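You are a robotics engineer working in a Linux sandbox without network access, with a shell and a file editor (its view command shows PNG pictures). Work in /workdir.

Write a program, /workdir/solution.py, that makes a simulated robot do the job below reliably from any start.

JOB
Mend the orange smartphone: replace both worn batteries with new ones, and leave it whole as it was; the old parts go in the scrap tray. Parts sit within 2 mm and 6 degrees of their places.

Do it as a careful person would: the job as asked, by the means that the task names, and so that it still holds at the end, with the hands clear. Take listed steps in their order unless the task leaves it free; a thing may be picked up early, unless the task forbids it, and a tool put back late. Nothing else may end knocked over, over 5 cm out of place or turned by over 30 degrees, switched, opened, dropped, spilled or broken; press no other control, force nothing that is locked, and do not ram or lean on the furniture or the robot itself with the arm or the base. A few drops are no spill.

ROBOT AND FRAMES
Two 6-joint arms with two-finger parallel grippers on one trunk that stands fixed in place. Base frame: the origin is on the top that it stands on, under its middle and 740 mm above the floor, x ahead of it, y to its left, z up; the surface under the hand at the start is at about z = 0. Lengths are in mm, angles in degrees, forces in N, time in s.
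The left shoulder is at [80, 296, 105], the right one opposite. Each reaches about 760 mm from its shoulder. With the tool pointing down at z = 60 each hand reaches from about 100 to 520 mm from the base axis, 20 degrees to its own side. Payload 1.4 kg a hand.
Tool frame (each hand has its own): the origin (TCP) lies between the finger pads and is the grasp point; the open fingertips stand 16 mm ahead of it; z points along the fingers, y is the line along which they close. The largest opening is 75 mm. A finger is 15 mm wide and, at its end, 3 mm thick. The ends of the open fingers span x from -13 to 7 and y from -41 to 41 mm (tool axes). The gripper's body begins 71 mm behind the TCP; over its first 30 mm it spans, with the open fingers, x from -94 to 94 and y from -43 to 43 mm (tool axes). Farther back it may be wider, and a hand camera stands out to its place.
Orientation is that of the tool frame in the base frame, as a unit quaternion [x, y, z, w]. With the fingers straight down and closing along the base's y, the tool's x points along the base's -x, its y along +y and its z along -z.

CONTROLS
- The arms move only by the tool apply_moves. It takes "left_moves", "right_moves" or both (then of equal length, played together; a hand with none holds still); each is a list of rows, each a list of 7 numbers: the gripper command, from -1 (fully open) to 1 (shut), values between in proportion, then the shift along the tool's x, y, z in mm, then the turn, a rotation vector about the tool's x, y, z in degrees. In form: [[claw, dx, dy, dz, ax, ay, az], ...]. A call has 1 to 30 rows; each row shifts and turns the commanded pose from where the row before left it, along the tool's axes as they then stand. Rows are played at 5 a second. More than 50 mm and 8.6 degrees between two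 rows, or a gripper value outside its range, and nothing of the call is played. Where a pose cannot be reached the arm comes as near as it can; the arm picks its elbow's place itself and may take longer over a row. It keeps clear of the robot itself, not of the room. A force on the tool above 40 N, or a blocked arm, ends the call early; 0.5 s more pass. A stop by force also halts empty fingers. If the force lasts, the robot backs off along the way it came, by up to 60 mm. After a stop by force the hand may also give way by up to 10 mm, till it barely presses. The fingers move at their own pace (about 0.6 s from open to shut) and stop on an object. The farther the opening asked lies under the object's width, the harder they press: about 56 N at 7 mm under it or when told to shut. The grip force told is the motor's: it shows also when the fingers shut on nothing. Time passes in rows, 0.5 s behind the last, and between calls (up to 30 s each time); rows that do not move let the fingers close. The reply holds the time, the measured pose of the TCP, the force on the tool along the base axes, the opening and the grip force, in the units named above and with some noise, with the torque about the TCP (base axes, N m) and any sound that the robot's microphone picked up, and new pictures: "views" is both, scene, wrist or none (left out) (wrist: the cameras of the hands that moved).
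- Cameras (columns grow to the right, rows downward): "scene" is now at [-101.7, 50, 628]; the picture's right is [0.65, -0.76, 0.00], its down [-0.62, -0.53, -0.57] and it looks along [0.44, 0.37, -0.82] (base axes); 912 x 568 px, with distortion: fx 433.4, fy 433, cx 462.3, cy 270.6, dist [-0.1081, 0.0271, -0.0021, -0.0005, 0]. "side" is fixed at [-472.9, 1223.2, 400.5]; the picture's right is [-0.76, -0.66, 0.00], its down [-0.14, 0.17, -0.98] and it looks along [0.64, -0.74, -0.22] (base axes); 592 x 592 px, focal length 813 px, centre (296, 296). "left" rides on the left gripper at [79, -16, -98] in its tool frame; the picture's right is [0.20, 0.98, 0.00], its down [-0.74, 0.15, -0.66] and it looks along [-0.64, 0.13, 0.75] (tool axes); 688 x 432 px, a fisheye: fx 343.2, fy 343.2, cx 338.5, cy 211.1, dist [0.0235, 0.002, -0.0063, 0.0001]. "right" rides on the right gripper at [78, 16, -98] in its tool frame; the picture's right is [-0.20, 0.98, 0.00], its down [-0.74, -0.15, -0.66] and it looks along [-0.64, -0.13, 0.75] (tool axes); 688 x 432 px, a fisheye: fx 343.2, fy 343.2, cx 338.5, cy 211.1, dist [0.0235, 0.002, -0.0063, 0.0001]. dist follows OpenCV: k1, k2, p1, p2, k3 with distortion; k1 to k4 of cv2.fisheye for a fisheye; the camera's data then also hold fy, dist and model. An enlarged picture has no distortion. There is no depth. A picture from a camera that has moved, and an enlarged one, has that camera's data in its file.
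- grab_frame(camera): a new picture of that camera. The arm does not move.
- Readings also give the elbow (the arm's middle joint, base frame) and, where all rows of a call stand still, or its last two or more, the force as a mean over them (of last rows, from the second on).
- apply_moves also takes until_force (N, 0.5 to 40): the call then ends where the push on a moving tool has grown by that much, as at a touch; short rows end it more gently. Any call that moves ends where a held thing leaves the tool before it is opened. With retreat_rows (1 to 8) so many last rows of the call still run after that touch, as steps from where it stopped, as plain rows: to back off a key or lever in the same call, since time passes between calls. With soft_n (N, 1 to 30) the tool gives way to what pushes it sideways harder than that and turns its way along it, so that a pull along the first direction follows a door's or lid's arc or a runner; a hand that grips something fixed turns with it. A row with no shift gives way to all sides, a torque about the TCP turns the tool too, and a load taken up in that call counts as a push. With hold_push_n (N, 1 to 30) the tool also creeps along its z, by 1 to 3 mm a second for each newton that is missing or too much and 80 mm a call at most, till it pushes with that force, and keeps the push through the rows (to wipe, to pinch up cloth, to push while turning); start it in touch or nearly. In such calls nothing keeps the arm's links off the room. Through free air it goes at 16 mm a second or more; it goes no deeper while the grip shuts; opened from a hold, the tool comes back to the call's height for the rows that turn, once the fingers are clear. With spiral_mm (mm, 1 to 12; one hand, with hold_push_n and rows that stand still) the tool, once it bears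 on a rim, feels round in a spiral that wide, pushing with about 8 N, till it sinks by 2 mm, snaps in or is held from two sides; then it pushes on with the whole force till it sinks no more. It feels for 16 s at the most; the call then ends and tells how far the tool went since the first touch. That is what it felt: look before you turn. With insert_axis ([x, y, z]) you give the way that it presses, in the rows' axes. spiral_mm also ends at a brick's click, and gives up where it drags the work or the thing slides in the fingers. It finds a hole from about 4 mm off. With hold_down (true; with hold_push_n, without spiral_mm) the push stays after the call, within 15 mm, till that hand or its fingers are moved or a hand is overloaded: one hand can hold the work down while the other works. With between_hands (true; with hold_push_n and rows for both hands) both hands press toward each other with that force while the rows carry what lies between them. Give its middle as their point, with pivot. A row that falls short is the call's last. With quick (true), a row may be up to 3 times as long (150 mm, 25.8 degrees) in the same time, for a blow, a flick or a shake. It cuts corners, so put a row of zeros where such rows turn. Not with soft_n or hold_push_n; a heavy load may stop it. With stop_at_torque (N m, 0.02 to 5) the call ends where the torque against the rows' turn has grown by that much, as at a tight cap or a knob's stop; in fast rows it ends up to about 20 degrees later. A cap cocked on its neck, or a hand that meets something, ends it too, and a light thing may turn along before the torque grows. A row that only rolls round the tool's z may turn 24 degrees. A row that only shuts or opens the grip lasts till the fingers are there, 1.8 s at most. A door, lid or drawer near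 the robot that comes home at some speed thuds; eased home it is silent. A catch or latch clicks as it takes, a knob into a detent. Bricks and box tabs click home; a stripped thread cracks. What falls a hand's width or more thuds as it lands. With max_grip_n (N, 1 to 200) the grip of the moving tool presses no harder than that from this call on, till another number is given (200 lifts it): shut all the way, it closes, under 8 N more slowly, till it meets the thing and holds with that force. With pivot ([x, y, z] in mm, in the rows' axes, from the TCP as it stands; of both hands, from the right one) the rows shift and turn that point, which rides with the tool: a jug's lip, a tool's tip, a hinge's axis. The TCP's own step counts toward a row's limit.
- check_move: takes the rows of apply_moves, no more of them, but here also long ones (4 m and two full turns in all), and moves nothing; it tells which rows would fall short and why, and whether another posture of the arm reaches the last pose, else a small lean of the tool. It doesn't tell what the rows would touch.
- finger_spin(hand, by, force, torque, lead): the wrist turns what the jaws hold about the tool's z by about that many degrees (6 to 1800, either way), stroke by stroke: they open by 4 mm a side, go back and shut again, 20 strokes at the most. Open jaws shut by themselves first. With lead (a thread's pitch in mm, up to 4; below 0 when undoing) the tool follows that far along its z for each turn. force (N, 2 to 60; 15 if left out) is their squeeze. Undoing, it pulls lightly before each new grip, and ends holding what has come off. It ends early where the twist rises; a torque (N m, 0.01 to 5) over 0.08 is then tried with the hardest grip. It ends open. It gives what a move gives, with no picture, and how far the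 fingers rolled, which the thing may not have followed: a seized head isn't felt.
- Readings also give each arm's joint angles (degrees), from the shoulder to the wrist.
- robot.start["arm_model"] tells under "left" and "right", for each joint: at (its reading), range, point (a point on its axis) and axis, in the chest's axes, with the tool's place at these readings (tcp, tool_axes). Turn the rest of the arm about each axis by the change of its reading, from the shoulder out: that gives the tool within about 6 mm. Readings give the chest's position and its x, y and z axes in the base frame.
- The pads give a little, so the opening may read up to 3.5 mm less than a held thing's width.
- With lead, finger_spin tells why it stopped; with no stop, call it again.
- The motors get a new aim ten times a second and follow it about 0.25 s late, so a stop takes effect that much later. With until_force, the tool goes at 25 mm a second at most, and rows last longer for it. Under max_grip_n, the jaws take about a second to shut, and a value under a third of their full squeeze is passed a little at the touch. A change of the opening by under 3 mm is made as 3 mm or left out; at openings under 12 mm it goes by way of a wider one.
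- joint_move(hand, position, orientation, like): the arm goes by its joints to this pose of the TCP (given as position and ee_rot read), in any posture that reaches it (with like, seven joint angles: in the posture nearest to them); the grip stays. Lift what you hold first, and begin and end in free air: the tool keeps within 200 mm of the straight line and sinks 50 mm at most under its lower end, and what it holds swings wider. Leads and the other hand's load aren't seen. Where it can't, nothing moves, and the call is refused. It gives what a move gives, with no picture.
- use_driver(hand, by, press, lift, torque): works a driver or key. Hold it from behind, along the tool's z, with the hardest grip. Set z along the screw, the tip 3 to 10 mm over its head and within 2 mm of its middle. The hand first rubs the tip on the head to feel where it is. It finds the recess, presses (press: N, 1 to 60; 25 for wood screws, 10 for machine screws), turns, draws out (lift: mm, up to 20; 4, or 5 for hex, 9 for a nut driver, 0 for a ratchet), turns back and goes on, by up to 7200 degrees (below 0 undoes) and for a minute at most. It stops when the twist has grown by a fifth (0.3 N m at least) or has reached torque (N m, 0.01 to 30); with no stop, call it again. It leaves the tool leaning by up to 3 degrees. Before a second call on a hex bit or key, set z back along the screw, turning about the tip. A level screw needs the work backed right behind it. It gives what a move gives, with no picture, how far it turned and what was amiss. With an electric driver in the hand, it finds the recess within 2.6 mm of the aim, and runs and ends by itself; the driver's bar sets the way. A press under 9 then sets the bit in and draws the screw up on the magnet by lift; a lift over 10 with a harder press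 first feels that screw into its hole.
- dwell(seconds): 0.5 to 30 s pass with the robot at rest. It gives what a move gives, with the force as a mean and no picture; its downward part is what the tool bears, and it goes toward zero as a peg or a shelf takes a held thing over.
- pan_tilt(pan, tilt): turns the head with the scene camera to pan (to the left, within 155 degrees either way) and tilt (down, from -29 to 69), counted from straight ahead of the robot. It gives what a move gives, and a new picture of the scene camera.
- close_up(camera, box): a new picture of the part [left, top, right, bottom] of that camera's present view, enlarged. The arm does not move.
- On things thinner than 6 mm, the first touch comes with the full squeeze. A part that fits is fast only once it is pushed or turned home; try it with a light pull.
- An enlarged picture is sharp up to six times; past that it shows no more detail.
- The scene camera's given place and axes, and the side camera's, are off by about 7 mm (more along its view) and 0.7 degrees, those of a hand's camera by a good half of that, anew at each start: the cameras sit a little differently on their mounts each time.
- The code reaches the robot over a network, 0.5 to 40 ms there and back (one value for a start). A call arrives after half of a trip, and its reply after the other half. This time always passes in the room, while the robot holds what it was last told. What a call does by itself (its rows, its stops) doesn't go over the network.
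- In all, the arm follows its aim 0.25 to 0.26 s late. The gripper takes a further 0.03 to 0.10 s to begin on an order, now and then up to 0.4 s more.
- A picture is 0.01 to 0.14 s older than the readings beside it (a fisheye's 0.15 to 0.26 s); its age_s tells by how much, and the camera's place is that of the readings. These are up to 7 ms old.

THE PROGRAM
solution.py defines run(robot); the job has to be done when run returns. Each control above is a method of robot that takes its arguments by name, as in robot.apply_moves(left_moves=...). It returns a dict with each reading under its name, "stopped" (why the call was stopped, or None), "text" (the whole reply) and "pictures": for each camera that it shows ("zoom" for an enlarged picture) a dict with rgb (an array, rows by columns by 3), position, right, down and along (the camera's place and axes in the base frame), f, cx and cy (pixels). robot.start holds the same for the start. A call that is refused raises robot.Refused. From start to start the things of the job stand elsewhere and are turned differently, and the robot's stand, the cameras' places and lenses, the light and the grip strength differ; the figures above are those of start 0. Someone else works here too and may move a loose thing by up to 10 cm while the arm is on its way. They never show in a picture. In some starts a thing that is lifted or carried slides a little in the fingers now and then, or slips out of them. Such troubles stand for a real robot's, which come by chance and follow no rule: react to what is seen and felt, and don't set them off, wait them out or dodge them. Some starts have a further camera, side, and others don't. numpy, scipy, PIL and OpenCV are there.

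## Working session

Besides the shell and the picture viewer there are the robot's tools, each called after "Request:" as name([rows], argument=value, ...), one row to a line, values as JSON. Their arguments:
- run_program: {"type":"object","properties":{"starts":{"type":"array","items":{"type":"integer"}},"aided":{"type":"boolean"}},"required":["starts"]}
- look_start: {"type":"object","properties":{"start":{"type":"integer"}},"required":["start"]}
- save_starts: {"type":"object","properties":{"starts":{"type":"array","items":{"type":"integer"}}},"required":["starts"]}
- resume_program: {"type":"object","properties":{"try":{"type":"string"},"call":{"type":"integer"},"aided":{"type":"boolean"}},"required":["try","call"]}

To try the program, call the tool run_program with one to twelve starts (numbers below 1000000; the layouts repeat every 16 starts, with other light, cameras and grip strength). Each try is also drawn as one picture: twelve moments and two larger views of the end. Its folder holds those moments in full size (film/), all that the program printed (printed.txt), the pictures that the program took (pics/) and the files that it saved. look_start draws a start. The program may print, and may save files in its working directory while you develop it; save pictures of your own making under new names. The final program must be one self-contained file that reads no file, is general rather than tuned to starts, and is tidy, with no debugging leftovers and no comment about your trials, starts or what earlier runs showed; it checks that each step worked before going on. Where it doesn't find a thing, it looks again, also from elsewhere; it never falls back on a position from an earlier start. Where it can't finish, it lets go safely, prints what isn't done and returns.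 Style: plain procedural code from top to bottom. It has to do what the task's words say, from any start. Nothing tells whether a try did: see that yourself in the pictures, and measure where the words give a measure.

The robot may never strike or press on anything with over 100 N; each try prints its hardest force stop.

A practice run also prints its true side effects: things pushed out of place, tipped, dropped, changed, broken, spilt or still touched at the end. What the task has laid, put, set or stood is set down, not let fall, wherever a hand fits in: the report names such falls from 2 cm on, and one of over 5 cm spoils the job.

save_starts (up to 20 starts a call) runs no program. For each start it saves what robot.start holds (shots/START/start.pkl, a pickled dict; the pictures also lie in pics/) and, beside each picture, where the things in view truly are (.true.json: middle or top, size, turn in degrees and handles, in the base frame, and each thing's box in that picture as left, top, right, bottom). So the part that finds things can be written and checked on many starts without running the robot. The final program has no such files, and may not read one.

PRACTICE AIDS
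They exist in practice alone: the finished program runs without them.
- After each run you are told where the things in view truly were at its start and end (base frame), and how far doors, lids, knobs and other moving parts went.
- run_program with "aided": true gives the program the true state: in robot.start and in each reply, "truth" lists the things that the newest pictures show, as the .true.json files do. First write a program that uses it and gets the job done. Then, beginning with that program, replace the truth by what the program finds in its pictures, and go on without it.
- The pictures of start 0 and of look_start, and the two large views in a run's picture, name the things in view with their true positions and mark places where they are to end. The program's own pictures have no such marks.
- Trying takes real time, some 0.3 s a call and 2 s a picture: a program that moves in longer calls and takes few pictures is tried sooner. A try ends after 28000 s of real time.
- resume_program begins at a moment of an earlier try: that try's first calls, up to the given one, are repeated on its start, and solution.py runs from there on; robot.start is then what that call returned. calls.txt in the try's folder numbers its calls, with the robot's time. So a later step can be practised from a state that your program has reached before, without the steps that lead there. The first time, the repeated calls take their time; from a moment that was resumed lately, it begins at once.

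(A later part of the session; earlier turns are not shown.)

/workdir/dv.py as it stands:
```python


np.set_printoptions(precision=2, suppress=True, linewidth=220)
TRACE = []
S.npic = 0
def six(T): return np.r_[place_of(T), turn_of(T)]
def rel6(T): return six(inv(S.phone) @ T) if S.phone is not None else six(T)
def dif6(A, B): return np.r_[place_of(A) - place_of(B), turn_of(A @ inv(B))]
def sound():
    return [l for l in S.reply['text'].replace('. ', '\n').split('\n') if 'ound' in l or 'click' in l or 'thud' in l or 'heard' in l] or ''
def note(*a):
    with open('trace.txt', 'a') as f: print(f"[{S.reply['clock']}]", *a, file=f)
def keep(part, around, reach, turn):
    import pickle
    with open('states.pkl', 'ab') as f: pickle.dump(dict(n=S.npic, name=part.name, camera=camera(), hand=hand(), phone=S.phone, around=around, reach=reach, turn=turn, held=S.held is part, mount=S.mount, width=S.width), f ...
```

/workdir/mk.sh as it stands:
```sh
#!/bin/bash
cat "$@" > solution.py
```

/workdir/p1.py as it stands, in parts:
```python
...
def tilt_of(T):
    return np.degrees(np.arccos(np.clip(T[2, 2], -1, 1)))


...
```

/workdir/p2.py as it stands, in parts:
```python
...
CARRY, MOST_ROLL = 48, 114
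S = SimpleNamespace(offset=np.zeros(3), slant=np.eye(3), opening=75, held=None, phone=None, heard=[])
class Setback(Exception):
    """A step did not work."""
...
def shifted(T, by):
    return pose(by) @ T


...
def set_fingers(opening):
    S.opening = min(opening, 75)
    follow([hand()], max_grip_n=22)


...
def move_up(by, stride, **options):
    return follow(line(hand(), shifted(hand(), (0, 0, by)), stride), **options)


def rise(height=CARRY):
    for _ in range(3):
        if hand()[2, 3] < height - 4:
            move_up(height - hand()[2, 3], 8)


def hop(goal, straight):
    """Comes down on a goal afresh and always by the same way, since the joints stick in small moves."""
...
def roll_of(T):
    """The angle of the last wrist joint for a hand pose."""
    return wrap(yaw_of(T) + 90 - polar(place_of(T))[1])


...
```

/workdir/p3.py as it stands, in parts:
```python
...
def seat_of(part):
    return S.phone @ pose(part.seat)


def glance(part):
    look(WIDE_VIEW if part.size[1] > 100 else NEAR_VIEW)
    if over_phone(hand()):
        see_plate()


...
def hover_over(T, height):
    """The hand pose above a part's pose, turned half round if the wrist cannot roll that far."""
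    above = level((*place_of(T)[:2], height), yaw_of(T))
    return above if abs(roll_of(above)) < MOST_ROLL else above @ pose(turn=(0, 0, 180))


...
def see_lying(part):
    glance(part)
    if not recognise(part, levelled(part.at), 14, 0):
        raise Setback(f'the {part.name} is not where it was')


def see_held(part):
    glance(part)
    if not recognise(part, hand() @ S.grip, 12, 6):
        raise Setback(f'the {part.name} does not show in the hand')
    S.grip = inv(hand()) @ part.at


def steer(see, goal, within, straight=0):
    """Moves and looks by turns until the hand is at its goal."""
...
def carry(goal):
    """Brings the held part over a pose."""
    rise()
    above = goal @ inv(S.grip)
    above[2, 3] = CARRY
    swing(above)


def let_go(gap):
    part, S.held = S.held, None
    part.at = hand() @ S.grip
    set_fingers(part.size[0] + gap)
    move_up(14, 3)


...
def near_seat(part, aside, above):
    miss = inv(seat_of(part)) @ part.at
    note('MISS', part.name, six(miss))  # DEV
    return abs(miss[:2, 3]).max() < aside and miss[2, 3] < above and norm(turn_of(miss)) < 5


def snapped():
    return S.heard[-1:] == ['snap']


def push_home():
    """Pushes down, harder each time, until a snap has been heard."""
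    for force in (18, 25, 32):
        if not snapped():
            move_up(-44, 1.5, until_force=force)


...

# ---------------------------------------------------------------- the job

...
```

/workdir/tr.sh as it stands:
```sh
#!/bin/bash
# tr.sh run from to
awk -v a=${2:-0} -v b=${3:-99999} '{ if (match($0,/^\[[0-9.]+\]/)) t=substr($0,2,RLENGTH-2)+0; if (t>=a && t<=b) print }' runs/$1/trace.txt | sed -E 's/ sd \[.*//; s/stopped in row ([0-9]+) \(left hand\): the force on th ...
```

```bash
cd /workdir && ./tr.sh 020_start4 360 418 | grep -v "^[a-z]" ; echo; ./tr.sh 020_start4 760 777 | grep -v "^[a-z]"; echo;  ./tr.sh 020_start4 920 967 | grep -v "^[a-z]"
```

```text
[362.5] move 32 {} F [-0.4, 0.8, -0.1] w 47.7 hand [-9.24 47.98 50.44 -0.05 0.21 6.84] err [-8.85 20.35 2.44 0.11 -0.09 6.77] 
[363.4] move 32 {} F [0.1, 0.6, -0.2] w 47.7 hand [-1.29 29.52 50.44 -0.03 0.39 0.19] err [-1.27 1.74 2.44 0.11 0.08 0.12] 
[364.4] plate pic 66 0.44 jump [0.08 0.24 -0.02 -0.04 0.06 0.24]
[364.4] part shield pic 66 prior agreed 1.0 [-0.7 28.46 55.87 -0.36 0.09 0.15] in hand [-0.05 -0.82 5.35 -0.28 -0.36 -0.12]
[366.6] move 8 {uf8} F [0.0, -0.3, -0.8] w 47.7 hand [0.5 26.44 32.12 0.09 0.29 0.11] err [0.46 -1.41 0.87 -0.19 -0.06 -0.01] 
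[367.6] plate pic 67 0.43 jump [0.54 -1.02 0.27 -0.01 -0.01 -0.32]
[367.6] part shield pic 67 prior agreed 1.0 [1.14 24.61 37.74 -0.18 -0.12 -0.37] in hand [-0.05 -0.82 5.35 -0.27 -0.4 -0.16]
[367.6] steer 0 [1.14 -2.4 1.16 -0.18 -0.12 -0.37]
[369.4] move 6 {uf8} F [0.3, 0.3, 0.0] w 47.7 hand [-0.31 27.1 30.78 0.4 0.44 0.11] err [-0.33 -0.74 -0.47 0.14 0.04 -0.05] 
[370.4] plate pic 68 0.44 jump [0.09 -0.17 -0.16 0.05 -0.01 0.04]
[370.4] part shield pic 68 prior agreed 1.0 [-0.23 26.08 35.96 0.17 0. -0.02] in hand [-0.05 -0.81 5.34 -0.27 -0.43 -0.17]
[370.4] steer 1 [-0.23 -0.9 -0.63 0.17 0. -0.02]
[372.4] move 7 {uf8} F [0.9, 0.2, 1.4] w 47.7 hand [-0.22 27.81 26.73 0.37 0.34 0.15] err [-0.14 0.29 2.46 0.09 -0.08 -0.02] 
[373.5] plate pic 69 0.43 jump [-0.11 -0.46 0.18 -0.1 0.03 -0.]
[373.5] part shield pic 69 prior agreed 1.0 [-0.33 26.51 32.15 -0.02 -0.07 -0.02] in hand [-0.05 -0.82 5.35 -0.29 -0.44 -0.17]
[373.5] MISS shield [-0.33 -0.49 1.55 -0.02 -0.07 -0.02]
[378.0] move 30 {uf18} TOUCH@20 F [-0.1, 0.6, 0.7] w 47.7 hand [-0.02 26.51 23.91 0.11 -0.28 -0.01] err [0.28 -0.85 41.1 -0.17 -0.64 -0.16] 
[382.7] move 30 {uf25} TOUCH@21 F [0.0, 0.9, 0.5] w 47.7 hand [0.15 26.29 23.91 0.04 -0.52 0.16] err [0.17 -0.22 44. -0.08 -0.24 0.16] 
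[388.9] move 30 {uf32} TOUCH@28 F [0.6, 0.6, 2.6] w 47.7 hand [-0. 26.3 23.62 -0.29 -0.68 0.16] err [-0.16 0.01 43.7 -0.33 -0.16 0.] 
[390.1] move 1 {'max_grip_n': 22} F [0.0, 1.3, 4.8] w 55.5 hand [4.26 27.8 23.82 0.13 -1.73 0.16] err [4.29 1.41 0.21 0.4 -1.05 0.01] 
[391.6] move 5 {} F [-1.1, -2.0, 0.7] w 55.5 hand [-1.15 22.93 29.93 -1.17 -0.28 0.33] err [-5.51 -4.76 -7.9 -1.28 1.48 0.14] 
[392.6] plate pic 70 0.45 jump [0.01 0.92 -0.11 -0.04 -0.08 0.16]
[392.6] part shield pic 70 prior agreed 1.0 [0.45 26.61 32.13 0.21 -0.09 -0.01] in hand [1.65 2.48 2.35 1.34 0.19 -0.34]
[392.6] MISS shield [0.45 -0.39 1.53 0.21 -0.09 -0.01]
[394.2] move 1 {'max_grip_n': 22} F [0.7, 0.0, -0.3] w 47.4 hand [-0.53 25.01 31.32 -1.05 -0.52 0.32] err [0.67 0.92 1.5 0.08 -0.25 0.] 
[396.1] move 7 {uf8} F [-0.6, 0.1, -0.1] w 47.4 hand [-0.88 27.33 37.3 0.48 0.21 -0.01] err [-0.88 0.35 0.7 0.48 0.2 -0.01] 
[397.2] plate pic 71 0.44 jump [-0.2 0.02 -0.22 0.04 0.07 -0.12]
[397.2] steer 0 [-0.98 0.34 0.38 0.52 0.28 -0.13]
[402.3] move 30 {uf18} TOUCH@23 F [-0.9, -0.1, 0.2] w 47.4 hand [-0.68 26.55 28.58 0.52 -0.04 -0.29] err [0.29 -0.8 35.6 -0. -0.32 -0.16] 
[407.7] move 30 {uf25} TOUCH@25 F [-0.9, -1.4, 1.4] w 47.7 hand [-0.8 26.33 24.38 0.12 -0.28 0.04] err [-0.13 -0.21 39.8 -0.41 -0.24 0.33] 
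[414.0] move 30 {uf32} TOUCH@29 F [0.7, -0.1, 5.5] w 47.7 hand [-0.97 26.28 24.59 -0.04 -0.77 -0.12] err [-0.17 -0.05 44.2 -0.17 -0.49 -0.16] 
[415.4] move 4 {} F [0.6, 0.7, -0.1] w 47.7 hand [-3.14 24.34 30.49 -0.77 -0.05 -0.04] err [-2.2 -1.9 -8.1 -0.72 0.74 0.08] 
[416.3] move 1 {'max_grip_n': 22} F [-0.1, -0.1, -0.4] w 55.5 hand [-3.24 24.73 30.39 -0.77 -0.05 0.04] err [-0.1 0.4 -0.1 -0. -0. 0.08] 
[417.3] plate pic 72 0.47 jump [0.37 -0.02 -0.05 0.03 -0.05 -0.05]
[417.3] part shield pic 72 prior agreed 1.0 [-2.05 27.17 33.1 0.12 -0.09 0.89] in hand [0.73 2.41 2.79 0.86 -0. 0.9]
[417.3] MISS shield [-2.05 0.17 2.5 0.12 -0.09 0.89]
[417.3] SETBACK the shield is not home

[760.5] plate pic 132 0.43 jump [0.51 -1.13 0.29 0.11 -0.01 -0.32]
[760.5] part shield pic 132 prior agreed 1.0 [0.48 26.34 35.76 0.19 -0.11 -0.09] in hand [-0.04 -1.24 4.75 -0.13 -0.23 -0.13]
[760.5] steer 0 [0.5 -0.64 -0.83 0.19 -0.11 -0.09]
[762.5] move 7 {uf8} F [-0.5, 0.7, 2.7] w 47.7 hand [0.23 27.94 27.52 0.07 0.36 -0.28] err [0.04 -0.09 2.67 -0.06 0.13 -0.41] 
[763.5] plate pic 133 0.42 jump [-0.03 -0.2 -0.07 0.01 0.04 0.17]
[763.5] part shield pic 133 prior agreed 1.0 [0.19 26.49 32.2 -0.03 0.17 -0.27] in hand [-0.04 -1.24 4.74 -0.11 -0.24 -0.15]
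[763.5] MISS shield [0.19 -0.51 1.6 -0.03 0.17 -0.27]
[768.0] move 30 {uf18} TOUCH@19 F [0.8, -0.2, 2.6] w 47.7 hand [0.08 26.86 22.96 0.17 -0.16 -0.11] err [-0.14 -0.88 39.5 0.08 -0.57 0.] ['heard: snap']
[773.5] move 1 {'max_grip_n': 22} F [-1.1, -0.1, 0.4] w 48.5 hand [0.08 26.96 23.16 0.17 -0.16 -0.11] err [0. 0.1 0.2 -0. -0. 0.] 
[775.0] move 5 {} F [-3.6, -1.8, -11.4] w 48.5 hand [-0.34 25.91 24.16 -0.32 0.32 -0.03] err [-0.44 -1.03 -13. -0.48 0.5 0.08] 
[776.0] plate pic 134 0.41 jump [0.61 1.55 -0.85 0.04 -0.19 0.13]
[776.0] part shield pic 134 prior agreed 1.0 [0.08 26.39 30.97 0.29 -0.03 -0.11] in hand [-0.08 -1.21 7.75 0.57 -0.17 -0.21]
[776.0] MISS shield [0.08 -0.61 0.37 0.29 -0.03 -0.11]

[921.5] move 7 {uf8} F [0.6, 0.4, 4.3] w 57.7 hand [0.58 -11.55 27.93 -0.02 0.33 0.27] err [0.16 0.63 2.16 -0.1 0.1 0.06] 
[922.5] plate pic 165 0.46 jump [-0.47 -0.19 0.14 -0.11 0.13 0.19]
[922.5] part cover pic 165 prior agreed 0.99 [0.16 0.36 35.02 0.1 -0.18 0.16] in hand [0.01 12.18 7.25 0.14 -0.24 -0.22]
[922.5] MISS cover [0.16 0.36 1.02 0.1 -0.18 0.16]
[926.8] move 30 {uf18} TOUCH@18 F [-1.1, -0.8, 2.0] w 57.7 hand [-0.25 -13.37 24.68 -0.52 -0.27 0.14] err [-0.51 -1.54 40.91 -0.49 -0.32 -0.24] 
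[931.6] move 30 {uf25} TOUCH@21 F [-1.0, -0.8, 0.1] w 57.7 hand [-0.06 -14.08 24.29 -0.6 -0.18 0.38] err [0.18 -0.72 43.6 -0.08 0.09 0.24] 
[937.4] move 30 {uf32} TOUCH@27 F [-0.8, 0.4, 4.3] w 57.7 hand [-0.27 -13.79 24.09 -0.6 -0.18 0.38] err [-0.2 0.3 43.8 -0. -0. 0.] 
[938.8] move 1 {'max_grip_n': 22} F [0.2, 0.5, -0.2] w 69.6 hand [0.2 -13.6 24.49 -0.68 -0.43 0.47] err [0.47 0.18 0.4 -0.08 -0.24 0.08] 
[940.3] move 5 {} F [1.1, 0.8, -0.4] w 69.6 hand [-1.51 -13.98 31.19 -0.85 0.7 0.46] err [-1.72 -0.34 -7.3 -0.15 1.13 -0.01] 
[941.3] plate pic 166 0.57 jump [-0.13 1.39 -0.08 0.06 -0.05 0.13]
[941.3] part cover pic 166 prior agreed 0.99 [-0.22 -0.37 34.94 0.12 -0.16 0.15] in hand [1.3 11.96 4.11 0.91 -0.65 -0.44]
[941.3] MISS cover [-0.22 -0.37 0.94 0.12 -0.16 0.15]
[942.9] move 1 {'max_grip_n': 22} F [0.8, 0.0, -0.4] w 57.4 hand [-0.4 -11.13 32.3 -0.31 0.33 0.75] err [1.05 1.24 1.29 0.48 -0.17 0.16] 
[945.7] move 9 {uf8} F [-0.4, -0.2, 0.2] w 57.4 hand [0.29 -0.86 41.1 0.22 -0.1 -0.39] err [0.27 -0.87 1.1 0.22 -0.11 -0.39] 
[946.7] plate pic 167 0.3 jump [0.73 -1.56 0.22 0.09 -0.04 -0.1]
[946.7] steer 0 [0.51 -1.54 1.12 0.23 -0.06 -0.32]
[951.0] move 30 {uf18} TOUCH@19 F [-1.1, -1.0, 0.5] w 57.4 hand [-1.15 -3.46 34.52 -0.1 -0.07 -0.56] err [-1.7 -1.89 37.4 -0.32 0.01 -0.24] 
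[957.1] move 30 {uf25} TOUCH@28 F [-1.1, 0.2, 0.1] w 57.7 hand [-0.72 -4.73 23.93 -0.33 -0.47 -0.97] err [0.41 -1.27 33.4 -0.25 -0.4 -0.4] 
[963.2] move 30 {uf32} TOUCH@28 F [-0.2, -1.6, 2.4] w 57.7 hand [-0.92 -5.01 23.74 -0.98 -0.8 -0.88] err [-0.21 -0.28 43.81 -0.65 -0.31 0.08] 
[964.5] move 4 {} F [-0.1, -1.0, -0.2] w 57.7 hand [-2.83 -6.23 30.84 -1.63 0.01 -0.96] err [-1.93 -1.18 -6.89 -0.63 0.82 -0.09] 
[965.5] move 1 {'max_grip_n': 22} F [-0.5, 0.3, -1.3] w 69.6 hand [-2.49 -6.18 31.24 -1.47 -0.15 -0.96] err [0.35 0.04 0.4 0.16 -0.17 0.] 
[966.5] plate pic 168 0.43 jump [-0.25 0.94 -0.21 -0.16 -0.02 0.24]
[966.5] part cover pic 168 prior agreed 0.97 [-3.86 7.32 37.53 -4.17 -4.7 -0.11] in hand [-1.34 12.25 6.85 -2.52 -4.54 0.55]
[966.5] MISS cover [-3.86 7.32 3.53 -4.17 -4.7 -0.11]
[966.5] SETBACK the cover is not home
```

```bash
cd /workdir && for s in 1 2 5 6 7 8 9; do echo "== $s"; ./tr.sh 020_start$s | grep "uf: 18\|uf: 25\|uf: 32\|uf 18\|uf 25\|uf 32" | sed -E 's/ F \[[^]]*\]//' | cut -c1-190; done; head -c 1500 runs/020_start4/calls.txt; ls runs/020_start4
```

```text
== 1
== 2
== 5
== 6
== 7
== 8
== 9
1 1.6 s apply_moves
2 1.6 s grab_frame
3 8.2 s apply_moves
4 11.1 s apply_moves
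5 12.1 s dwell
6 12.1 s close_up
7 12.2 s grab_frame
8 12.2 s grab_frame
9 17.2 s apply_moves
10 18.2 s dwell
11 18.2 s close_up
12 19.1 s apply_moves
13 20.1 s dwell
14 20.1 s close_up
15 21.6 s apply_moves
16 23.9 s apply_moves
17 24.9 s dwell
18 24.9 s close_up
19 27.3 s apply_moves
20 28.3 s dwell
21 28.3 s close_up
22 29.9 s apply_moves
23 32.6 s apply_moves
24 33.3 s apply_moves
25 34.3 s dwell
26 34.3 s close_up
27 40.3 s apply_moves
28 42.5 s apply_moves
29 45.4 s apply_moves
30 46.8 s apply_moves
31 47.7 s apply_moves
32 49.2 s apply_moves
33 50.2 s dwell
34 50.2 s close_up
35 51.6 s apply_moves
36 58.1 s apply_moves
37 59.1 s dwell
38 59.1 s close_up
39 60.5 s apply_moves
40 62.8 s apply_moves
41 63.8 s dwell
42 63.8 s close_up
43 66.0 s apply_moves
44 67.0 s dwell
45 67.0 s close_up
46 69.1 s apply_moves
47 71.2 s apply_moves
48 72.7 s apply_moves
49 73.7 s dwell
50 73.7 s close_up
51 76.8 s apply_moves
52 79.1 s apply_moves
53 82.1 s apply_moves
54 83.4 s apply_moves
55 84.3 s apply_moves
56 85.8 s apply_moves
57 86.8 s dwell
58 86.8 s close_up
59 88.2 s apply_moves
60 91.1 s apply_moves
61 92.1 s dwell
62 92.1 s close_up
63 92.9 s apply_moves
64 95.0 s apply_moves
65 96.0 s dwell
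66 96.0 s close_up
67 98.0 s apply_moves
68 99.0 s dwell
69 99.0 s close_up
70 101.2 s apply_moves
71 102.2 s dwell
72 102.2 s close_up
73 103.6 s apply_moves
74 106.0 s apply_moves
75 106.8 s apply_moves
76 bare.png
calls.txt
film
film.png
pics
printed.txt
solution.py
states.pkl
trace.txt
```

```bash
cd /workdir && for s in 1 2 5 6 7 8 9; do echo "== $s"; ./tr.sh 020_start$s | grep -A3 "uf18\|uf25\|uf32" | grep "move\|MISS" | sed -E 's/ F \[[^]]*\]//; s/err \[[^]]*\]//' | cut -c1-150; done
```

```text
== 1
[402.9] move 30 {uf18} TOUCH@24 w 47.6 hand [0.58 25.34 24.4 -0.96 -1.59 0.28]  ['heard: snap']
[403.9] move 1 {'max_grip_n': 22} w 55.4 hand [3.88 26.56 23.98 -0.47 -1.11 0.35]  
[405.4] move 5 {} w 55.6 hand [0.9 25.69 34.18 -0.69 -0.21 0.34]  
[457.1] move 30 {uf18} TOUCH@20 w 47.6 hand [-0.08 -11.89 24.96 -1.42 -0.72 0.56]  ['heard: snap']
[458.0] move 1 {'max_grip_n': 22} w 55.6 hand [1.05 -11.53 24.65 -1.41 -0.39 0.56]  
[459.6] move 5 {} w 55.6 hand [-1.08 -12.58 34.45 -1.79 0.67 0.55]  
[498.7] move 30 {uf18} TOUCH@19 w 47.6 hand [0.09 -48.11 24.86 -1.41 -0.81 0.17]  ['heard: snap']
[499.7] move 1 {'max_grip_n': 22} w 55.6 hand [-0.21 -47.68 24.65 -1. -0.41 0.16]  
[501.2] move 5 {} w 55.6 hand [-0.02 -48.06 34.34 -1.22 0.32 0.15]  
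[568.6] move 30 {uf18} TOUCH@19 w 57.6 hand [-0.23 -13.2 26.8 -0.61 -0.12 0.03]  
[575.0] move 30 {uf25} TOUCH@29 w 57.6 hand [0.43 -13.39 24.93 -1.28 -1.4 0.22]  ['heard: snap']
[575.9] move 1 {'max_grip_n': 22} w 69.5 hand [1.65 -12.69 24.73 -1.13 -1.73 0.23]  
[577.5] move 5 {} w 69.5 hand [-0.27 -13.61 34.02 -1.44 -1.07 0.22]  
== 2
[343.9] move 30 {uf18} TOUCH@18 w 47.6 hand [-0.29 26.7 23.09 -0.24 -0.38 0.16]  ['heard: snap']
[349.4] move 1 {'max_grip_n': 22} w 48.2 hand [-0.56 26.66 23.09 -0.32 -0.14 0.24]  
[350.9] move 5 {} w 48.4 hand [-1.02 25.99 24.19 -0.49 0.18 0.16]  
[411.9] move 30 {uf18} TOUCH@17 w 47.6 hand [-0.15 -11.77 25.85 -4.15 -0.27 -0.24]  ['heard: snap']
[412.8] move 1 {'max_grip_n': 22} w 55.7 hand [0.43 -12.09 26.05 -4.31 -0.11 0.24]  
[414.4] move 5 {} w 55.7 hand [-1.36 -12.54 36.06 -4.57 0.61 0.08]  
[455.9] move 30 {uf18} TOUCH@20 w 47.6 hand [-0.19 -47.96 23.14 -0.48 -0.23 -0.37]  ['heard: snap']
[461.4] move 1 {'max_grip_n': 22} w 48.2 hand [-0.38 -48.69 23.54 -0.56 -0.15 -0.37]  
[462.9] move 5 {} w 48.4 hand [-1.5 -48.62 24.54 -0.49 0.26 -0.37]  
[497.5] move 30 {uf18} TOUCH@18 w 57.7 hand [-0.14 -12.27 28.3 -0.8 -0.77 -0.29]  
[502.9] move 30 {uf25} TOUCH@24 w 57.7 hand [-0.26 -11.92 25.51 -0.96 -0.77 -0.12]  
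[509.3] move 30 {uf32} TOUCH@29 w 57.7 hand [0.1 -12.43 24.81 -1.04 -0.53 -0.04]  
[510.2] move 1 {'max_grip_n': 22} w 69.7 hand [0.84 -10.96 23.49 -0.23 -0.51 0.44]  
[511.7] move 5 {} w 69.7 hand [-1.61 -11.89 32.39 -0.66 0.53 0.44]  
[525.3] move 30 {uf18} TOUCH@21 w 57.4 hand [-0.8 -1.34 34.71 -0.26 -0.73 -0.5]  
[532.0] move 30 {uf25} TOUCH@30 w 57.7 hand [0.16 -2.51 23.83 -0.98 -1.48 -0.9]  
[538.3] move 30 {uf32} TOUCH@29 w 57.7 hand [0.11 -2.69 22.87 -1.91 -3.12 -0.88]  
[539.7] move 4 {} w 57.7 hand [-2.13 -4.01 28.76 -2.34 -2.07 -0.88]  
[540.6] move 1 {'max_grip_n': 22} w 69.7 hand [-1.91 -3.78 29.06 -2.26 -2.15 -0.88]  
[573.8] move 30 {uf18} TOUCH@20 w 57.7 hand [-0.42 -13.73 25.5 -0.82 -0.28 -0.08]  
[578.9] move 30 {uf25} TOUCH@23 w 57.7 hand [-0.16 -14.16 25. -0.98 -0.45 -0.15]  
[585.2] move 30 {uf32} TOUCH@29 w 57.7 hand [-0.12 -13.8 24.4 -1.14 -0.29 0.01]  
[586.1] move 1 {'max_grip_n': 22} w 69.7 hand [-1.52 -12.45 19.99 -0.77 0.93 0.48]  
[587.6] move 5 {} w 69.7 hand [-2.84 -14.44 31.59 -0.85 1.34 0.48]  
[598.2] move 30 {uf18} TOUCH@21 w 57.4 hand [-0.77 -2.29 33.05 -0.56 -0.32 -0.86]  
[603.2] move 30 {uf25} TOUCH@23 w 57.7 hand [-1.05 -2.42 29.56 -0.96 -0.73 -0.94]  
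[609.8] move 30 {uf32} w 57.7 hand [-0.44 -0.54 20.46 -0.8 -0.73 -0.85]  
[611.1] move 4 {} w 57.7 hand [-0.24 -0.79 22.56 -0.63 -1.05 -0.85]  
[612.0] move 1 {'max_grip_n': 22} w 68.9 hand [-5.17 -1.26 22.55 -0.41 -0.16 -0.7]  
[660.4] move 30 {uf18} TOUCH@18 w 57.7 hand [-0.61 -11.4 27.86 -0.49 -0.37 -0.04]  
[665.8] move 30 {uf25} TOUCH@25 w 57.7 hand [-0.43 -11.34 24.96 -0.65 -0.7 -0.12]  ['heard: snap']
[666.8] move 1 {'max_grip_n': 22} w 69.7 hand [-1.04 -10.7 22.65 -0.11 0.37 0.2]  
[668.3] move 5 {} w 69.7 hand [-3.05 -11.77 35.55 -0.36 0.93 0.2]  
== 5
[367.0] move 30 {uf18} TOUCH@19 w 47.5 hand [0.07 26.09 24.89 -0.79 -0.69 -0.09]  ['heard: snap']
[367.9] move 1 {'max_grip_n': 22} w 55.5 hand [-0.56 27.19 24.98 -0.39 -0.29 -0.1]  
[369.5] move 5 {} w 55.5 hand [-1.41 26.41 35.48 -0.63 0.28 -0.1]  
[419.7] move 30 {uf18} TOUCH@17 w 47.5 hand [0.03 -12.6 26.24 -2.28 -0.5 -0.09]  ['heard: snap']
[421.0] move 1 {'max_grip_n': 22} w 55.5 hand [-1.16 -11.99 25.12 -1.8 0.15 -0.1]  
[422.7] move 5 {} w 55.5 hand [-2.18 -11.27 36.53 -2.05 0.55 0.06]  
[460.4] move 30 {uf18} TOUCH@17 w 47.5 hand [-0.48 -46.77 24.28 -0.94 -0.55 -0.13]  ['heard: snap']
[466.0] move 1 {'max_grip_n': 22} w 48.5 hand [-0.08 -46.98 24.27 -0.62 -0.54 -0.21]  
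[467.5] move 5 {} w 48.5 hand [-0.81 -47.1 24.86 -0.3 -0.06 -0.22]  
[505.1] move 30 {uf18} TOUCH@16 w 57.5 hand [-0.75 -11.71 28.09 -0.9 -0.15 -0.17]  
[510.3] move 30 {uf25} TOUCH@23 w 57.5 hand [-0.21 -12.36 24.99 -0.73 -0.96 -0.33]  ['heard: snap']
[511.3] move 1 {'max_grip_n': 22} w 69.5 hand [-0.64 -11.87 23.28 -0.41 -0.15 0.15]  
[512.8] move 5 {} w 69.5 hand [-0.91 -12.12 34.68 -0.58 0.5 0.23]  
== 6
[402.0] move 30 {uf18} TOUCH@17 w 47.5 hand [0.28 25.32 24.95 -0.61 -0.1 -0.22]  ['heard: snap']
[402.9] move 1 {'max_grip_n': 22} w 55.7 hand [0.49 25.9 24.75 -0.37 0.14 -0.22]  
[404.4] move 5 {} w 55.7 hand [-0.71 25.11 34.76 -0.54 0.62 -0.23]  
[457.8] move 30 {uf18} TOUCH@18 w 47.5 hand [-0.23 -11.81 25.47 -3.19 -0.48 0.81]  ['heard: snap']
[458.7] move 1 {'max_grip_n': 22} w 55.7 hand [-1.05 -11.84 24.98 -3.21 0.33 0.8]  
[460.2] move 5 {} w 55.7 hand [-1.85 -12.76 36.29 -3.54 0.81 0.78]  
[503.9] move 30 {uf18} TOUCH@17 w 47.8 hand [-0.12 -46.43 23.83 -0.83 -0.7 -0.44]  
[508.6] move 30 {uf25} TOUCH@21 w 47.8 hand [-0.22 -46.22 23.74 -1.16 -0.38 -0.29]  
[515.0] move 30 {uf32} TOUCH@29 w 47.5 hand [-0.11 -46.39 23.74 -1.4 -1.1 -0.12]  
[516.0] move 1 {'max_grip_n': 22} w 55.7 hand [3.98 -46.4 23.83 -0.91 -1.42 -0.59]  ['heard: snap']
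[517.5] move 5 {} w 55.7 hand [0.24 -47.45 31.24 -1.33 -0.05 -0.62]  
[554.9] move 30 {uf18} TOUCH@16 w 57.6 hand [-0.05 -14.52 27.37 -0.64 0.05 -0.17]  
[560.7] move 30 {uf25} TOUCH@26 w 57.6 hand [0.25 -14.47 25.16 -0.87 -0.68 -0.32]  ['heard: snap']
[561.6] move 1 {'max_grip_n': 22} w 69.6 hand [-1.28 -12.75 23.77 -0.22 0.29 -0.]  
[563.1] move 5 {} w 69.6 hand [-1.78 -13.24 35.37 -0.47 0.69 -0.01]  
== 7
[359.0] move 30 {uf18} TOUCH@18 w 47.5 hand [0.01 25.61 23.51 -0.08 -0.28 -0.04]  ['heard: snap']
[364.5] move 1 {'max_grip_n': 22} w 48.3 hand [-0.06 25.58 23.61 -0.16 -0.36 -0.12]  
[366.0] move 5 {} w 48.3 hand [-1.03 24.96 24.31 -0.25 -0.12 -0.04]  
[415.3] move 30 {uf18} TOUCH@15 w 47.5 hand [0.15 -13.72 26.47 -3.34 -0.82 -0.45]  ['heard: snap']
[416.5] move 1 {'max_grip_n': 22} w 55.5 hand [-0.81 -13.51 25.57 -2.93 -0.25 -0.53]  
[418.0] move 5 {} w 55.5 hand [-2.02 -13.68 37.38 -3.17 0.15 -0.45]  
[455.4] move 30 {uf18} TOUCH@15 w 47.5 hand [0.08 -47.05 24.62 -0.23 -0.1 -0.73]  ['heard: snap']
[456.6] move 1 {'max_grip_n': 22} w 55.5 hand [1.58 -45.56 24.72 0.1 -0.1 -0.4]  
[458.1] move 5 {} w 55.5 hand [-1.02 -46.64 36.13 -0.15 0.63 -0.41]  
[494.8] move 30 {uf18} TOUCH@15 w 57.8 hand [-0.34 -12.97 28.46 -0.47 -0.54 -0.28]  
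[499.4] move 30 {uf25} TOUCH@20 w 57.8 hand [-0.42 -12.6 25.36 -0.55 -0.62 -0.2]  ['heard: snap']
[500.3] move 1 {'max_grip_n': 22} w 69.5 hand [-0.63 -12.18 24.96 -0.14 -0.21 -0.19]  
[501.8] move 5 {} w 69.5 hand [-0.95 -12.45 36.37 -0.38 0.19 -0.2]  
== 8
[359.6] move 30 {uf18} TOUCH@22 w 47.7 hand [0.16 26.33 23.52 -0.39 -1.44 0.03]  ['heard: snap']
[365.2] move 1 {'max_grip_n': 22} w 48.4 hand [0.04 26.6 23.51 -0.16 -1.03 -0.07]  
[366.7] move 5 {} w 55.6 hand [-0.95 26.49 33.58 -0.42 0.02 0.16]  
[401.8] move 30 {uf18} TOUCH@19 w 47.7 hand [0.29 -11.75 24.57 -0.47 -1.15 0.25]  ['heard: snap']
[402.7] move 1 {'max_grip_n': 22} w 55.6 hand [2.3 -10.75 24.98 -0.47 -1.31 0.41]  
[404.2] move 5 {} w 55.6 hand [-0.91 -12.13 33.64 -0.97 -0.01 0.41]  
[444.8] move 30 {uf18} TOUCH@21 w 47.7 hand [-0.23 -48.46 24.87 -1.01 -0.82 0.04]  ['heard: snap']
[446.0] move 1 {'max_grip_n': 22} w 55.6 hand [3.14 -47.92 24.68 -0.68 -1.14 0.11]  
[447.5] move 5 {} w 55.6 hand [-1.18 -49.27 33.73 -0.94 0.56 0.1]  
[481.6] move 30 {uf18} TOUCH@19 w 57.8 hand [-0.6 -13.2 27.95 -0.54 -1.03 -0.14]  
[487.6] move 30 {uf25} TOUCH@27 w 57.8 hand [0.18 -12.98 25.79 -0.93 -2.09 -0.1]  ['heard: snap']
[488.5] move 1 {'max_grip_n': 22} w 69.7 hand [0.27 -13.21 25.68 -0.69 -2.01 -0.27]  
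[490.1] move 5 {} w 69.7 hand [-0.3 -12.48 33.37 -0.87 -1.53 -0.11]  
== 9
[326.1] move 30 {uf18} TOUCH@17 w 47.6 hand [-0.25 25.38 25.02 -0.77 -0.46 -0.25]  ['heard: snap']
[327.1] move 1 {'max_grip_n': 22} w 55.7 hand [-0.43 26.87 24.71 -0.44 -0.29 -0.24]  
[328.6] move 5 {} w 55.7 hand [-1.49 26.36 35.93 -0.77 0.68 -0.08]  
[369.4] move 30 {uf18} TOUCH@17 w 47.6 hand [-0.13 -12.31 25.92 -1.06 -0.19 0.55]  ['heard: snap']
[370.4] move 1 {'max_grip_n': 22} w 55.7 hand [-0.32 -11.98 25.02 -0.57 0.14 0.56]  
[371.9] move 5 {} w 55.7 hand [-1.22 -12.26 36.13 -0.82 0.86 0.56]  
[405.4] move 30 {uf18} TOUCH@16 w 47.6 hand [-0.44 -48. 25.69 -0.59 -0.78 -0.18]  ['heard: snap']
[406.4] move 1 {'max_grip_n': 22} w 55.7 hand [-1.06 -47.4 24.69 -0.18 -0.37 -0.17]  
[407.9] move 5 {} w 55.7 hand [-2.09 -47.82 36.69 -0.19 0.11 -0.16]  
[444.4] move 30 {uf18} TOUCH@17 w 57.7 hand [-0.23 -12.11 27.22 -0.4 -0.22 -0.3]  ['heard: snap']
[445.1] move 1 {'max_grip_n': 22} w 69.6 hand [-0.5 -11.39 26.62 -0.32 0.35 -0.13]  
[446.6] move 5 {} w 69.6 hand [-1.18 -12.01 38.23 -0.32 0.67 -0.05]  
```

```bash
cd /workdir && ./tr.sh 020_start1 505 570 | grep -v "^[a-z]" | cut -c1-200; grep -A16 "SLIP" runs/020_start1/trace.txt | cut -c1-200
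```

```text
[505.1] move 6 {} F [0.5, 0.0, 0.7] w 55.6 hand [-121.02 -93.42 50.78 0.59 -0.51 -0.74] err [1.85 1.44 2.78 0.61 -0.5 0.28] 
[506.1] part cover pic 109 prior agreed 1.0 [-121.71 -94.38 11.08 0.13 0.32 -1.31] in hand [-1.03 -1.38 -39.68 -0.47 0.83 -0.57]
[506.9] move 1 {'max_grip_n': 22} F [1.4, 0.0, -0.5] w 69.5 hand [-120.71 -93.03 51.48 0.58 -0.84 -0.66] err [0.29 0.4 0.7 0. -0.33 0.08] 
[509.9] move 12 {uf8} F [0.2, 0.0, -0.4] w 69.5 hand [-124.59 -106.66 12.27 0.19 0.6 -1.55] err [-2.62 -0.37 -2.79 0.06 0.28 -0.24] 
[510.9] part cover pic 110 prior agreed 1.0 [-121.99 -93.94 10.69 0.05 0.48 -1.02] in hand [2.27 12.78 -1.6 -0.14 -0.12 0.53]
[510.9] steer 0 [-2.39 -0.77 -2.43 0.14 0.12 -0.53]
[513.3] move 9 {uf8} F [-0.4, -0.5, -0.5] w 69.5 hand [-122.31 -105.89 6.27 0.03 0.76 -1.06] err [-0.05 0.04 2.09 -0.03 0.29 -0.04] 
[514.4] part cover pic 111 prior agreed 1.0 [-122. -93.86 10.69 0.1 0.49 -0.96] in hand [0.02 12.03 4.41 0.07 -0.27 0.1]
[514.4] steer 0 [-0.06 -0.04 2.1 -0.07 0.27 -0.1]
[517.0] move 10 {uf8} F [-0.9, 0.5, 0.6] w 69.5 hand [-121.39 -106.82 2.67 0.03 0.6 -1.22] err [0.92 -0.93 -1.5 -0.07 0.11 -0.26] 
[518.0] part cover pic 112 prior agreed 1.0 [-121.81 -94.69 10.73 0.08 0.49 -1.18] in hand [-0.86 12.13 8.05 0.05 -0.12 0.05]
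[518.0] steer 1 [0.84 -0.13 -1.54 -0.05 0.12 -0.05]
[520.6] move 10 {uf8} F [0.1, -0.7, 0.2] w 69.5 hand [-120.91 -105.69 5.28 0.18 0.11 -0.74] err [0.88 1.07 1.06 0.11 -0.37 0.44] 
[521.7] part cover pic 113 prior agreed 1.0 [-121.9 -93.88 11.18 0.14 0.39 -1.04] in hand [-1.05 11.81 5.86 -0.04 0.28 -0.3]
[521.7] steer 2 [1.14 0.2 0.64 0.04 -0.28 0.3]
[523.1] move 1 {'max_grip_n': 22} F [1.0, -0.9, 0.7] w 57.6 hand [-122.03 -105.57 4.68 0.1 0.19 -0.9] err [-1.02 0.08 -0.6 -0.09 0.08 -0.16] 
[523.1] GRIPPED cover [-121.9 -93.88 11.18 0.14 0.39 -1.04] seat (0, 0, 34) grip [-1.05 11.81 5.86 -0.04 0.28 -0.3] 57.6
[525.4] move 9 {} F [-0.3, 0.6, -0.1] w 57.6 hand [-123.5 -107.05 18.87 0.05 0.61 -0.9] err [-1.41 -1.52 -1.8 -0.07 0.41 -0.] 
[526.8] move 4 {} F [0.5, 0.1, -0.1] w 58.1 hand [-121.98 -106.4 49.07 0.03 0.6 -1.06] err [1.5 0.7 1.07 -0.01 -0. -0.16] 
[527.8] SLIP clock: 527.8
[527.8] SETBACK the cover has slipped out
[529.0] move 1 {'max_grip_n': 22} F [-0.2, 0.8, 0.9] w 74.8 hand [-122.15 -106.22 50.77 -0.05 0.52 -0.9] err [-0.2 -0.55 0.2 -0.16 0. -0.08] 
[529.7] move 1 {} F [0.1, -0.5, 0.8] w 74.8 hand [-120.09 -93.47 48.58 0.19 -0.26 -0.9] err [2.65 0.49 0.58 0.2 -0.26 0.22] 
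[530.7] part cover pic 114 prior agreed 1.0 [-118.53 -101.87 10.62 0.05 0.31 7.03] in hand [1.52 -8.51 -37.94 -0.13 0.58 7.93]
[531.7] move 1 {'max_grip_n': 22} F [0.4, 0.3, 0.4] w 70.7 hand [-121.05 -93.35 47.98 0.11 -0.02 -0.9] err [-0.97 0.08 -0.6 -0.08 0.24 0.] 
[534.7] move 12 {uf8} F [0.8, -0.2, -0.4] w 70.7 hand [-119.29 -114.19 14.78 0.11 0.01 6.57] err [-2.23 -0.49 0.18 0.09 -0.29 -0.47] 
[535.7] part cover pic 115 prior agreed 1.0 [-118.7 -102.9 11.19 0.12 0.38 6.95] in hand [1.74 11.46 -3.62 0.05 0.53 0.46]
[535.7] steer 0 [-1.87 0.56 -0.39 -0.05 -0.53 -0.46]
[538.1] move 9 {uf8} F [-0.2, -0.4, 0.7] w 70.7 hand [-116.69 -115.51 4.48 0.05 0.26 6.98] err [0.63 -0.69 -0.18 -0.06 -0.12 0.03] 
[539.2] part cover pic 116 prior agreed 1.0 [-118.78 -103.19 11. 0.1 0.51 6.94] in hand [-0.6 12.49 6.5 0.06 0.24 -0.04]
[539.2] steer 0 [0.64 -0.49 0.02 -0.06 -0.24 0.04]
[540.6] move 1 {'max_grip_n': 22} F [0.7, -0.7, 1.1] w 57.6 hand [-117.55 -115.47 3.58 0.15 0.83 7.21] err [-0.86 0.01 -0.91 0.04 0.57 0.23] 
[540.6] GRIPPED cover [-118.78 -103.19 11. 0.1 0.51 6.94] seat (0, 0, 34) grip [-0.6 12.49 6.5 0.06 0.24 -0.04] 57.6
[542.8] move 8 {} F [0.6, 0.4, -0.9] w 57.6 hand [-117.92 -115.58 18.17 0.07 1.08 7.21] err [-0.37 -0.13 -1.4 -0.1 0.24 0.] 
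[544.1] move 4 {} F [0.2, -0.5, -0.4] w 57.6 hand [-118.52 -115.76 47.37 0.08 1.08 7.21] err [-0.6 -0.2 -0.63 0. 0. -0.] 
[545.1] part cover pic 117 prior agreed 1.0 [-119.81 -103.55 54.9 0.11 1.01 6.88] in hand [0.02 12.32 7.6 0.03 -0.07 -0.33]
[547.0] move 6 {} F [-0.6, 0.0, -0.7] w 57.6 hand [-0.26 -12.33 51.57 0.15 -0.38 0.49] err [-0.3 -0.03 3.57 0.2 -0.44 0.15] 
[548.0] plate pic 118 0.38 jump [-0.66 -1.85 0.18 0.2 -0.27 -0.16]
[548.0] part cover pic 118 prior agreed 0.98 [-0.88 -1.76 59.09 0.2 -0.88 -0.14] in hand [0.02 12.26 7.67 -0.13 -0.22 -0.31]
[550.3] move 8 {uf8} F [-0.2, -0.8, -0.2] w 57.6 hand [2.65 -12.49 33.85 0.02 0.16 0.41] err [2.65 -0.15 1.54 -0.1 -0.07 0.1] 
[551.3] plate pic 119 0.37 jump [-0.06 -0.15 0.05 -0.01 0.02 -0.14]
[551.3] part cover pic 119 prior agreed 0.99 [2.54 -0.27 41.5 -0.03 -0.01 0.12] in hand [0.03 12.25 7.68 -0.13 -0.27 -0.31]
[551.3] steer 0 [2.56 -0.29 1.52 -0.03 -0.01 0.12]
[553.4] move 7 {uf8} F [0.5, 0.1, 0.3] w 57.6 hand [-1.59 -13.01 30.8 -0.06 0.42 0.18] err [-1.57 -0.83 -1.5 -0.2 0.14 -0.12] 
[554.4] plate pic 120 0.38 jump [-0. 0.12 -0.19 -0.04 -0.09 0.03]
[554.4] part cover pic 120 prior agreed 0.99 [-1.57 -0.62 38.27 -0.24 0.04 -0.1] in hand [0.03 12.25 7.69 -0.14 -0.28 -0.31]
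[554.4] steer 1 [-1.59 -0.65 -1.68 -0.24 0.05 -0.1]
[556.7] move 8 {uf8} F [0.0, 0.1, -0.1] w 57.6 hand [1.13 -10.75 34.01 0.38 0.15 0.21] err [1.07 1.52 1.72 0.24 -0.12 -0.1] 
[557.7] plate pic 121 0.38 jump [-0.13 -0.17 0.34 -0.01 -0.04 0.06]
[557.7] part cover pic 121 prior agreed 0.99 [0.97 1.39 42.11 0.21 -0.17 -0.03] in hand [0.03 12.25 7.69 -0.14 -0.28 -0.3]
[557.7] steer 2 [0.99 1.42 2.07 0.21 -0.18 -0.03]
[559.8] move 7 {uf8} F [-0.1, -0.2, 0.5] w 57.6 hand [0.32 -12.11 31.65 0.29 0.2 0.35] err [0.32 0.13 -0.63 0.14 -0.08 0.05] 
[560.8] plate pic 122 0.38 jump [0.1 0.06 -0.29 -0.24 -0.03 -0.06]
[560.8] part cover pic 122 prior agreed 0.99 [0.29 0.09 39.15 -0.09 0.05 -0.02] in hand [0.03 12.25 7.69 -0.14 -0.29 -0.3]
[560.8] steer 3 [0.28 0.08 -0.82 -0.09 0.05 -0.02]
[563.1] move 8 {uf8} F [0.9, -0.8, 0.7] w 57.6 hand [0.37 -12.25 27.06 0.04 0.01 0.21] err [0.27 -0.04 1.78 -0.09 -0.28 -0.09] 
[564.2] plate pic 123 0.39 jump [-0.23 0.09 0.04 -0.09 0.09 0.06]
[564.2] part cover pic 123 prior agreed 0.99 [0.12 0.11 34.67 -0.18 -0.17 -0.04] in hand [0.02 12.25 7.68 -0.14 -0.28 -0.31]
[564.2] MISS cover [0.12 0.11 0.67 -0.18 -0.17 -0.04]
[568.6] move 30 {uf18} TOUCH@19 F [-0.8, 0.2, 0.7] w 57.6 hand [-0.23 -13.2 26.8 -0.61 -0.12 0.03] err [-0.33 -1.06 43.81 -0.56 -0.25 -0.23] 
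[527.8] SLIP clock: 527.8
left_position: [250.9, 292.7, 66.6]
left_ee_rot: [0.715, -0.698, 0.006, -0.016]
left_wrist_force: [-1.0, -0.4, 0.0]
left_mean force: [-0.08, -0.06, -0.25]
left_ft_torque: [0.04, -0.01, 0.03]
left_gripper_width: 34.9
left_grip_force: 0.0
left_joint angles: [-10.6, -18.1, 0.0, 133.0, 63.2, 90.4, 80.9]
left_elbow: [-1.1, 289.0, 356.1]
right_position: [394.2, -296.8, 123.9]
right_ee_rot: [0.0, 1.0, 0.002, -0.016]
right_wrist_force: [0.0, 0.7, -0.6]
right_mean force: [-0.18, -0.03, 0.13]
right_ft_torque: [0.01, 0.02, 0.0]
right_gripper_width: 75.0
right_grip_force: 0.2
```

```bash
cd /workdir && ./tr.sh 019_start0 | grep -B3 -A3 "uf15" | grep "move\|MISS" | sed -E 's/ F \[[^]]*\]//; s/err \[[^]]*\]//' | cut -c1-150 | head -70
```

```text
[294.1] move 7 {uf8} w 0.0 hand [0.04 -26.36 33.8 -1.08 -0.94 0.34]  
[298.6] move 30 {uf15} TOUCH@14 w 0.0 hand [-0.19 -27.91 30.42 -1.66 -1.19 -0.05]  
[345.8] move 6 {uf8} w 0.0 hand [0.86 6.08 34.39 0.08 -1.03 0.32]  
[350.4] move 30 {uf15} TOUCH@15 w 0.0 hand [-1.79 3.63 30.34 -0.43 -0.7 0.36]  
[406.9] move 7 {uf8} w 0.0 hand [0.2 26.31 35.84 0.06 -0.29 0.06]  
[411.5] move 30 {uf15} TOUCH@15 w 0.0 hand [-0.82 24.98 32.04 -0.05 -0.18 0.]  
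[469.2] move 6 {uf8} w 0.5 hand [1.55 -11.52 35.73 -0.43 -0.33 0.5]  
[473.6] move 30 {uf15} TOUCH@14 w 0.5 hand [0.61 -12.29 32.04 -0.46 -0.06 0.34]  
[529.9] move 7 {uf8} w 0.0 hand [-0.05 -45.5 34.37 -0.6 -0.04 -0.32]  
[534.3] move 30 {uf15} TOUCH@13 w 0.0 hand [0.19 -46.63 31.8 -0.98 0.03 -0.68]  
[607.8] move 6 {uf8} w 0.0 hand [0.48 -0.15 37.68 0.17 -0.23 -0.03]  
[612.1] move 30 {uf15} TOUCH@13 w 0.0 hand [-1.99 -2.07 35.14 -0.27 -0. 0.01]  
```

```bash
cd /workdir && cp p3.py p3_020.py && python - <<'EOF'
s=open('p3.py').read()
old=s[s.index("def push_home():"):s.index("# ---------------------------------------------------------------- the job")]
new='''def push_home(part):
    """Pushes on the middle of the part with the shut fingertips, harder each time, until it snaps."""
    rise()
    set_fingers(0)
    above = hover_over(seat_of(part), part.seat[2] + 7)
    steer(lambda: glance(part), lambda: above, (2.5, 3, 2))
    for force in (18, 25, 32):
        if not snapped():
            move_up(-44, 1.5, until_force=force)
    rise()
    set_fingers(75)


def insert(part):
    """Lays the held part between its guides and pushes it home."""
    seat = seat_of(part)
    if abs(roll_of(seat @ inv(S.grip))) > MOST_ROLL or tilt_of(S.grip) > 12:
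        raise Setback(f'the {part.name} sits badly in the hand')
    carry(seat)
    see_held(part)
    S.heard.clear()
    for _ in range(6):
        steer(lambda: see_held(part), lambda: shifted(seat, (0, 0, 6)) @ inv(S.grip), (1, 1, 1.5))
        hop(shifted(seat, (0, 0, -1)) @ inv(S.grip), 6)
        see_held(part)
        if snapped() or near_seat(part, 1.2, 2.4):
            break
        move_up(8, 4)
    else:
        raise Setback(f'the {part.name} does not go in')
    let_go(part.gap)
    see_lying(part)
    for _ in range(2):
        if part.snaps and not snapped() and near_seat(part, 1.5, 2.4):
            push_home(part)
            see_lying(part)
    if not near_seat(part, 2, 1.3) or (part.snaps and not snapped()):
        raise Setback(f'the {part.name} is not home')


'''
s=s.replace(old,new)
open('p3.py','w').write(s)
EOF
./mk.sh p1.py p2.py dv.py p3.py && python -c "import ast;ast.parse(open('solution.py').read())"
```

```text
(no output)
```

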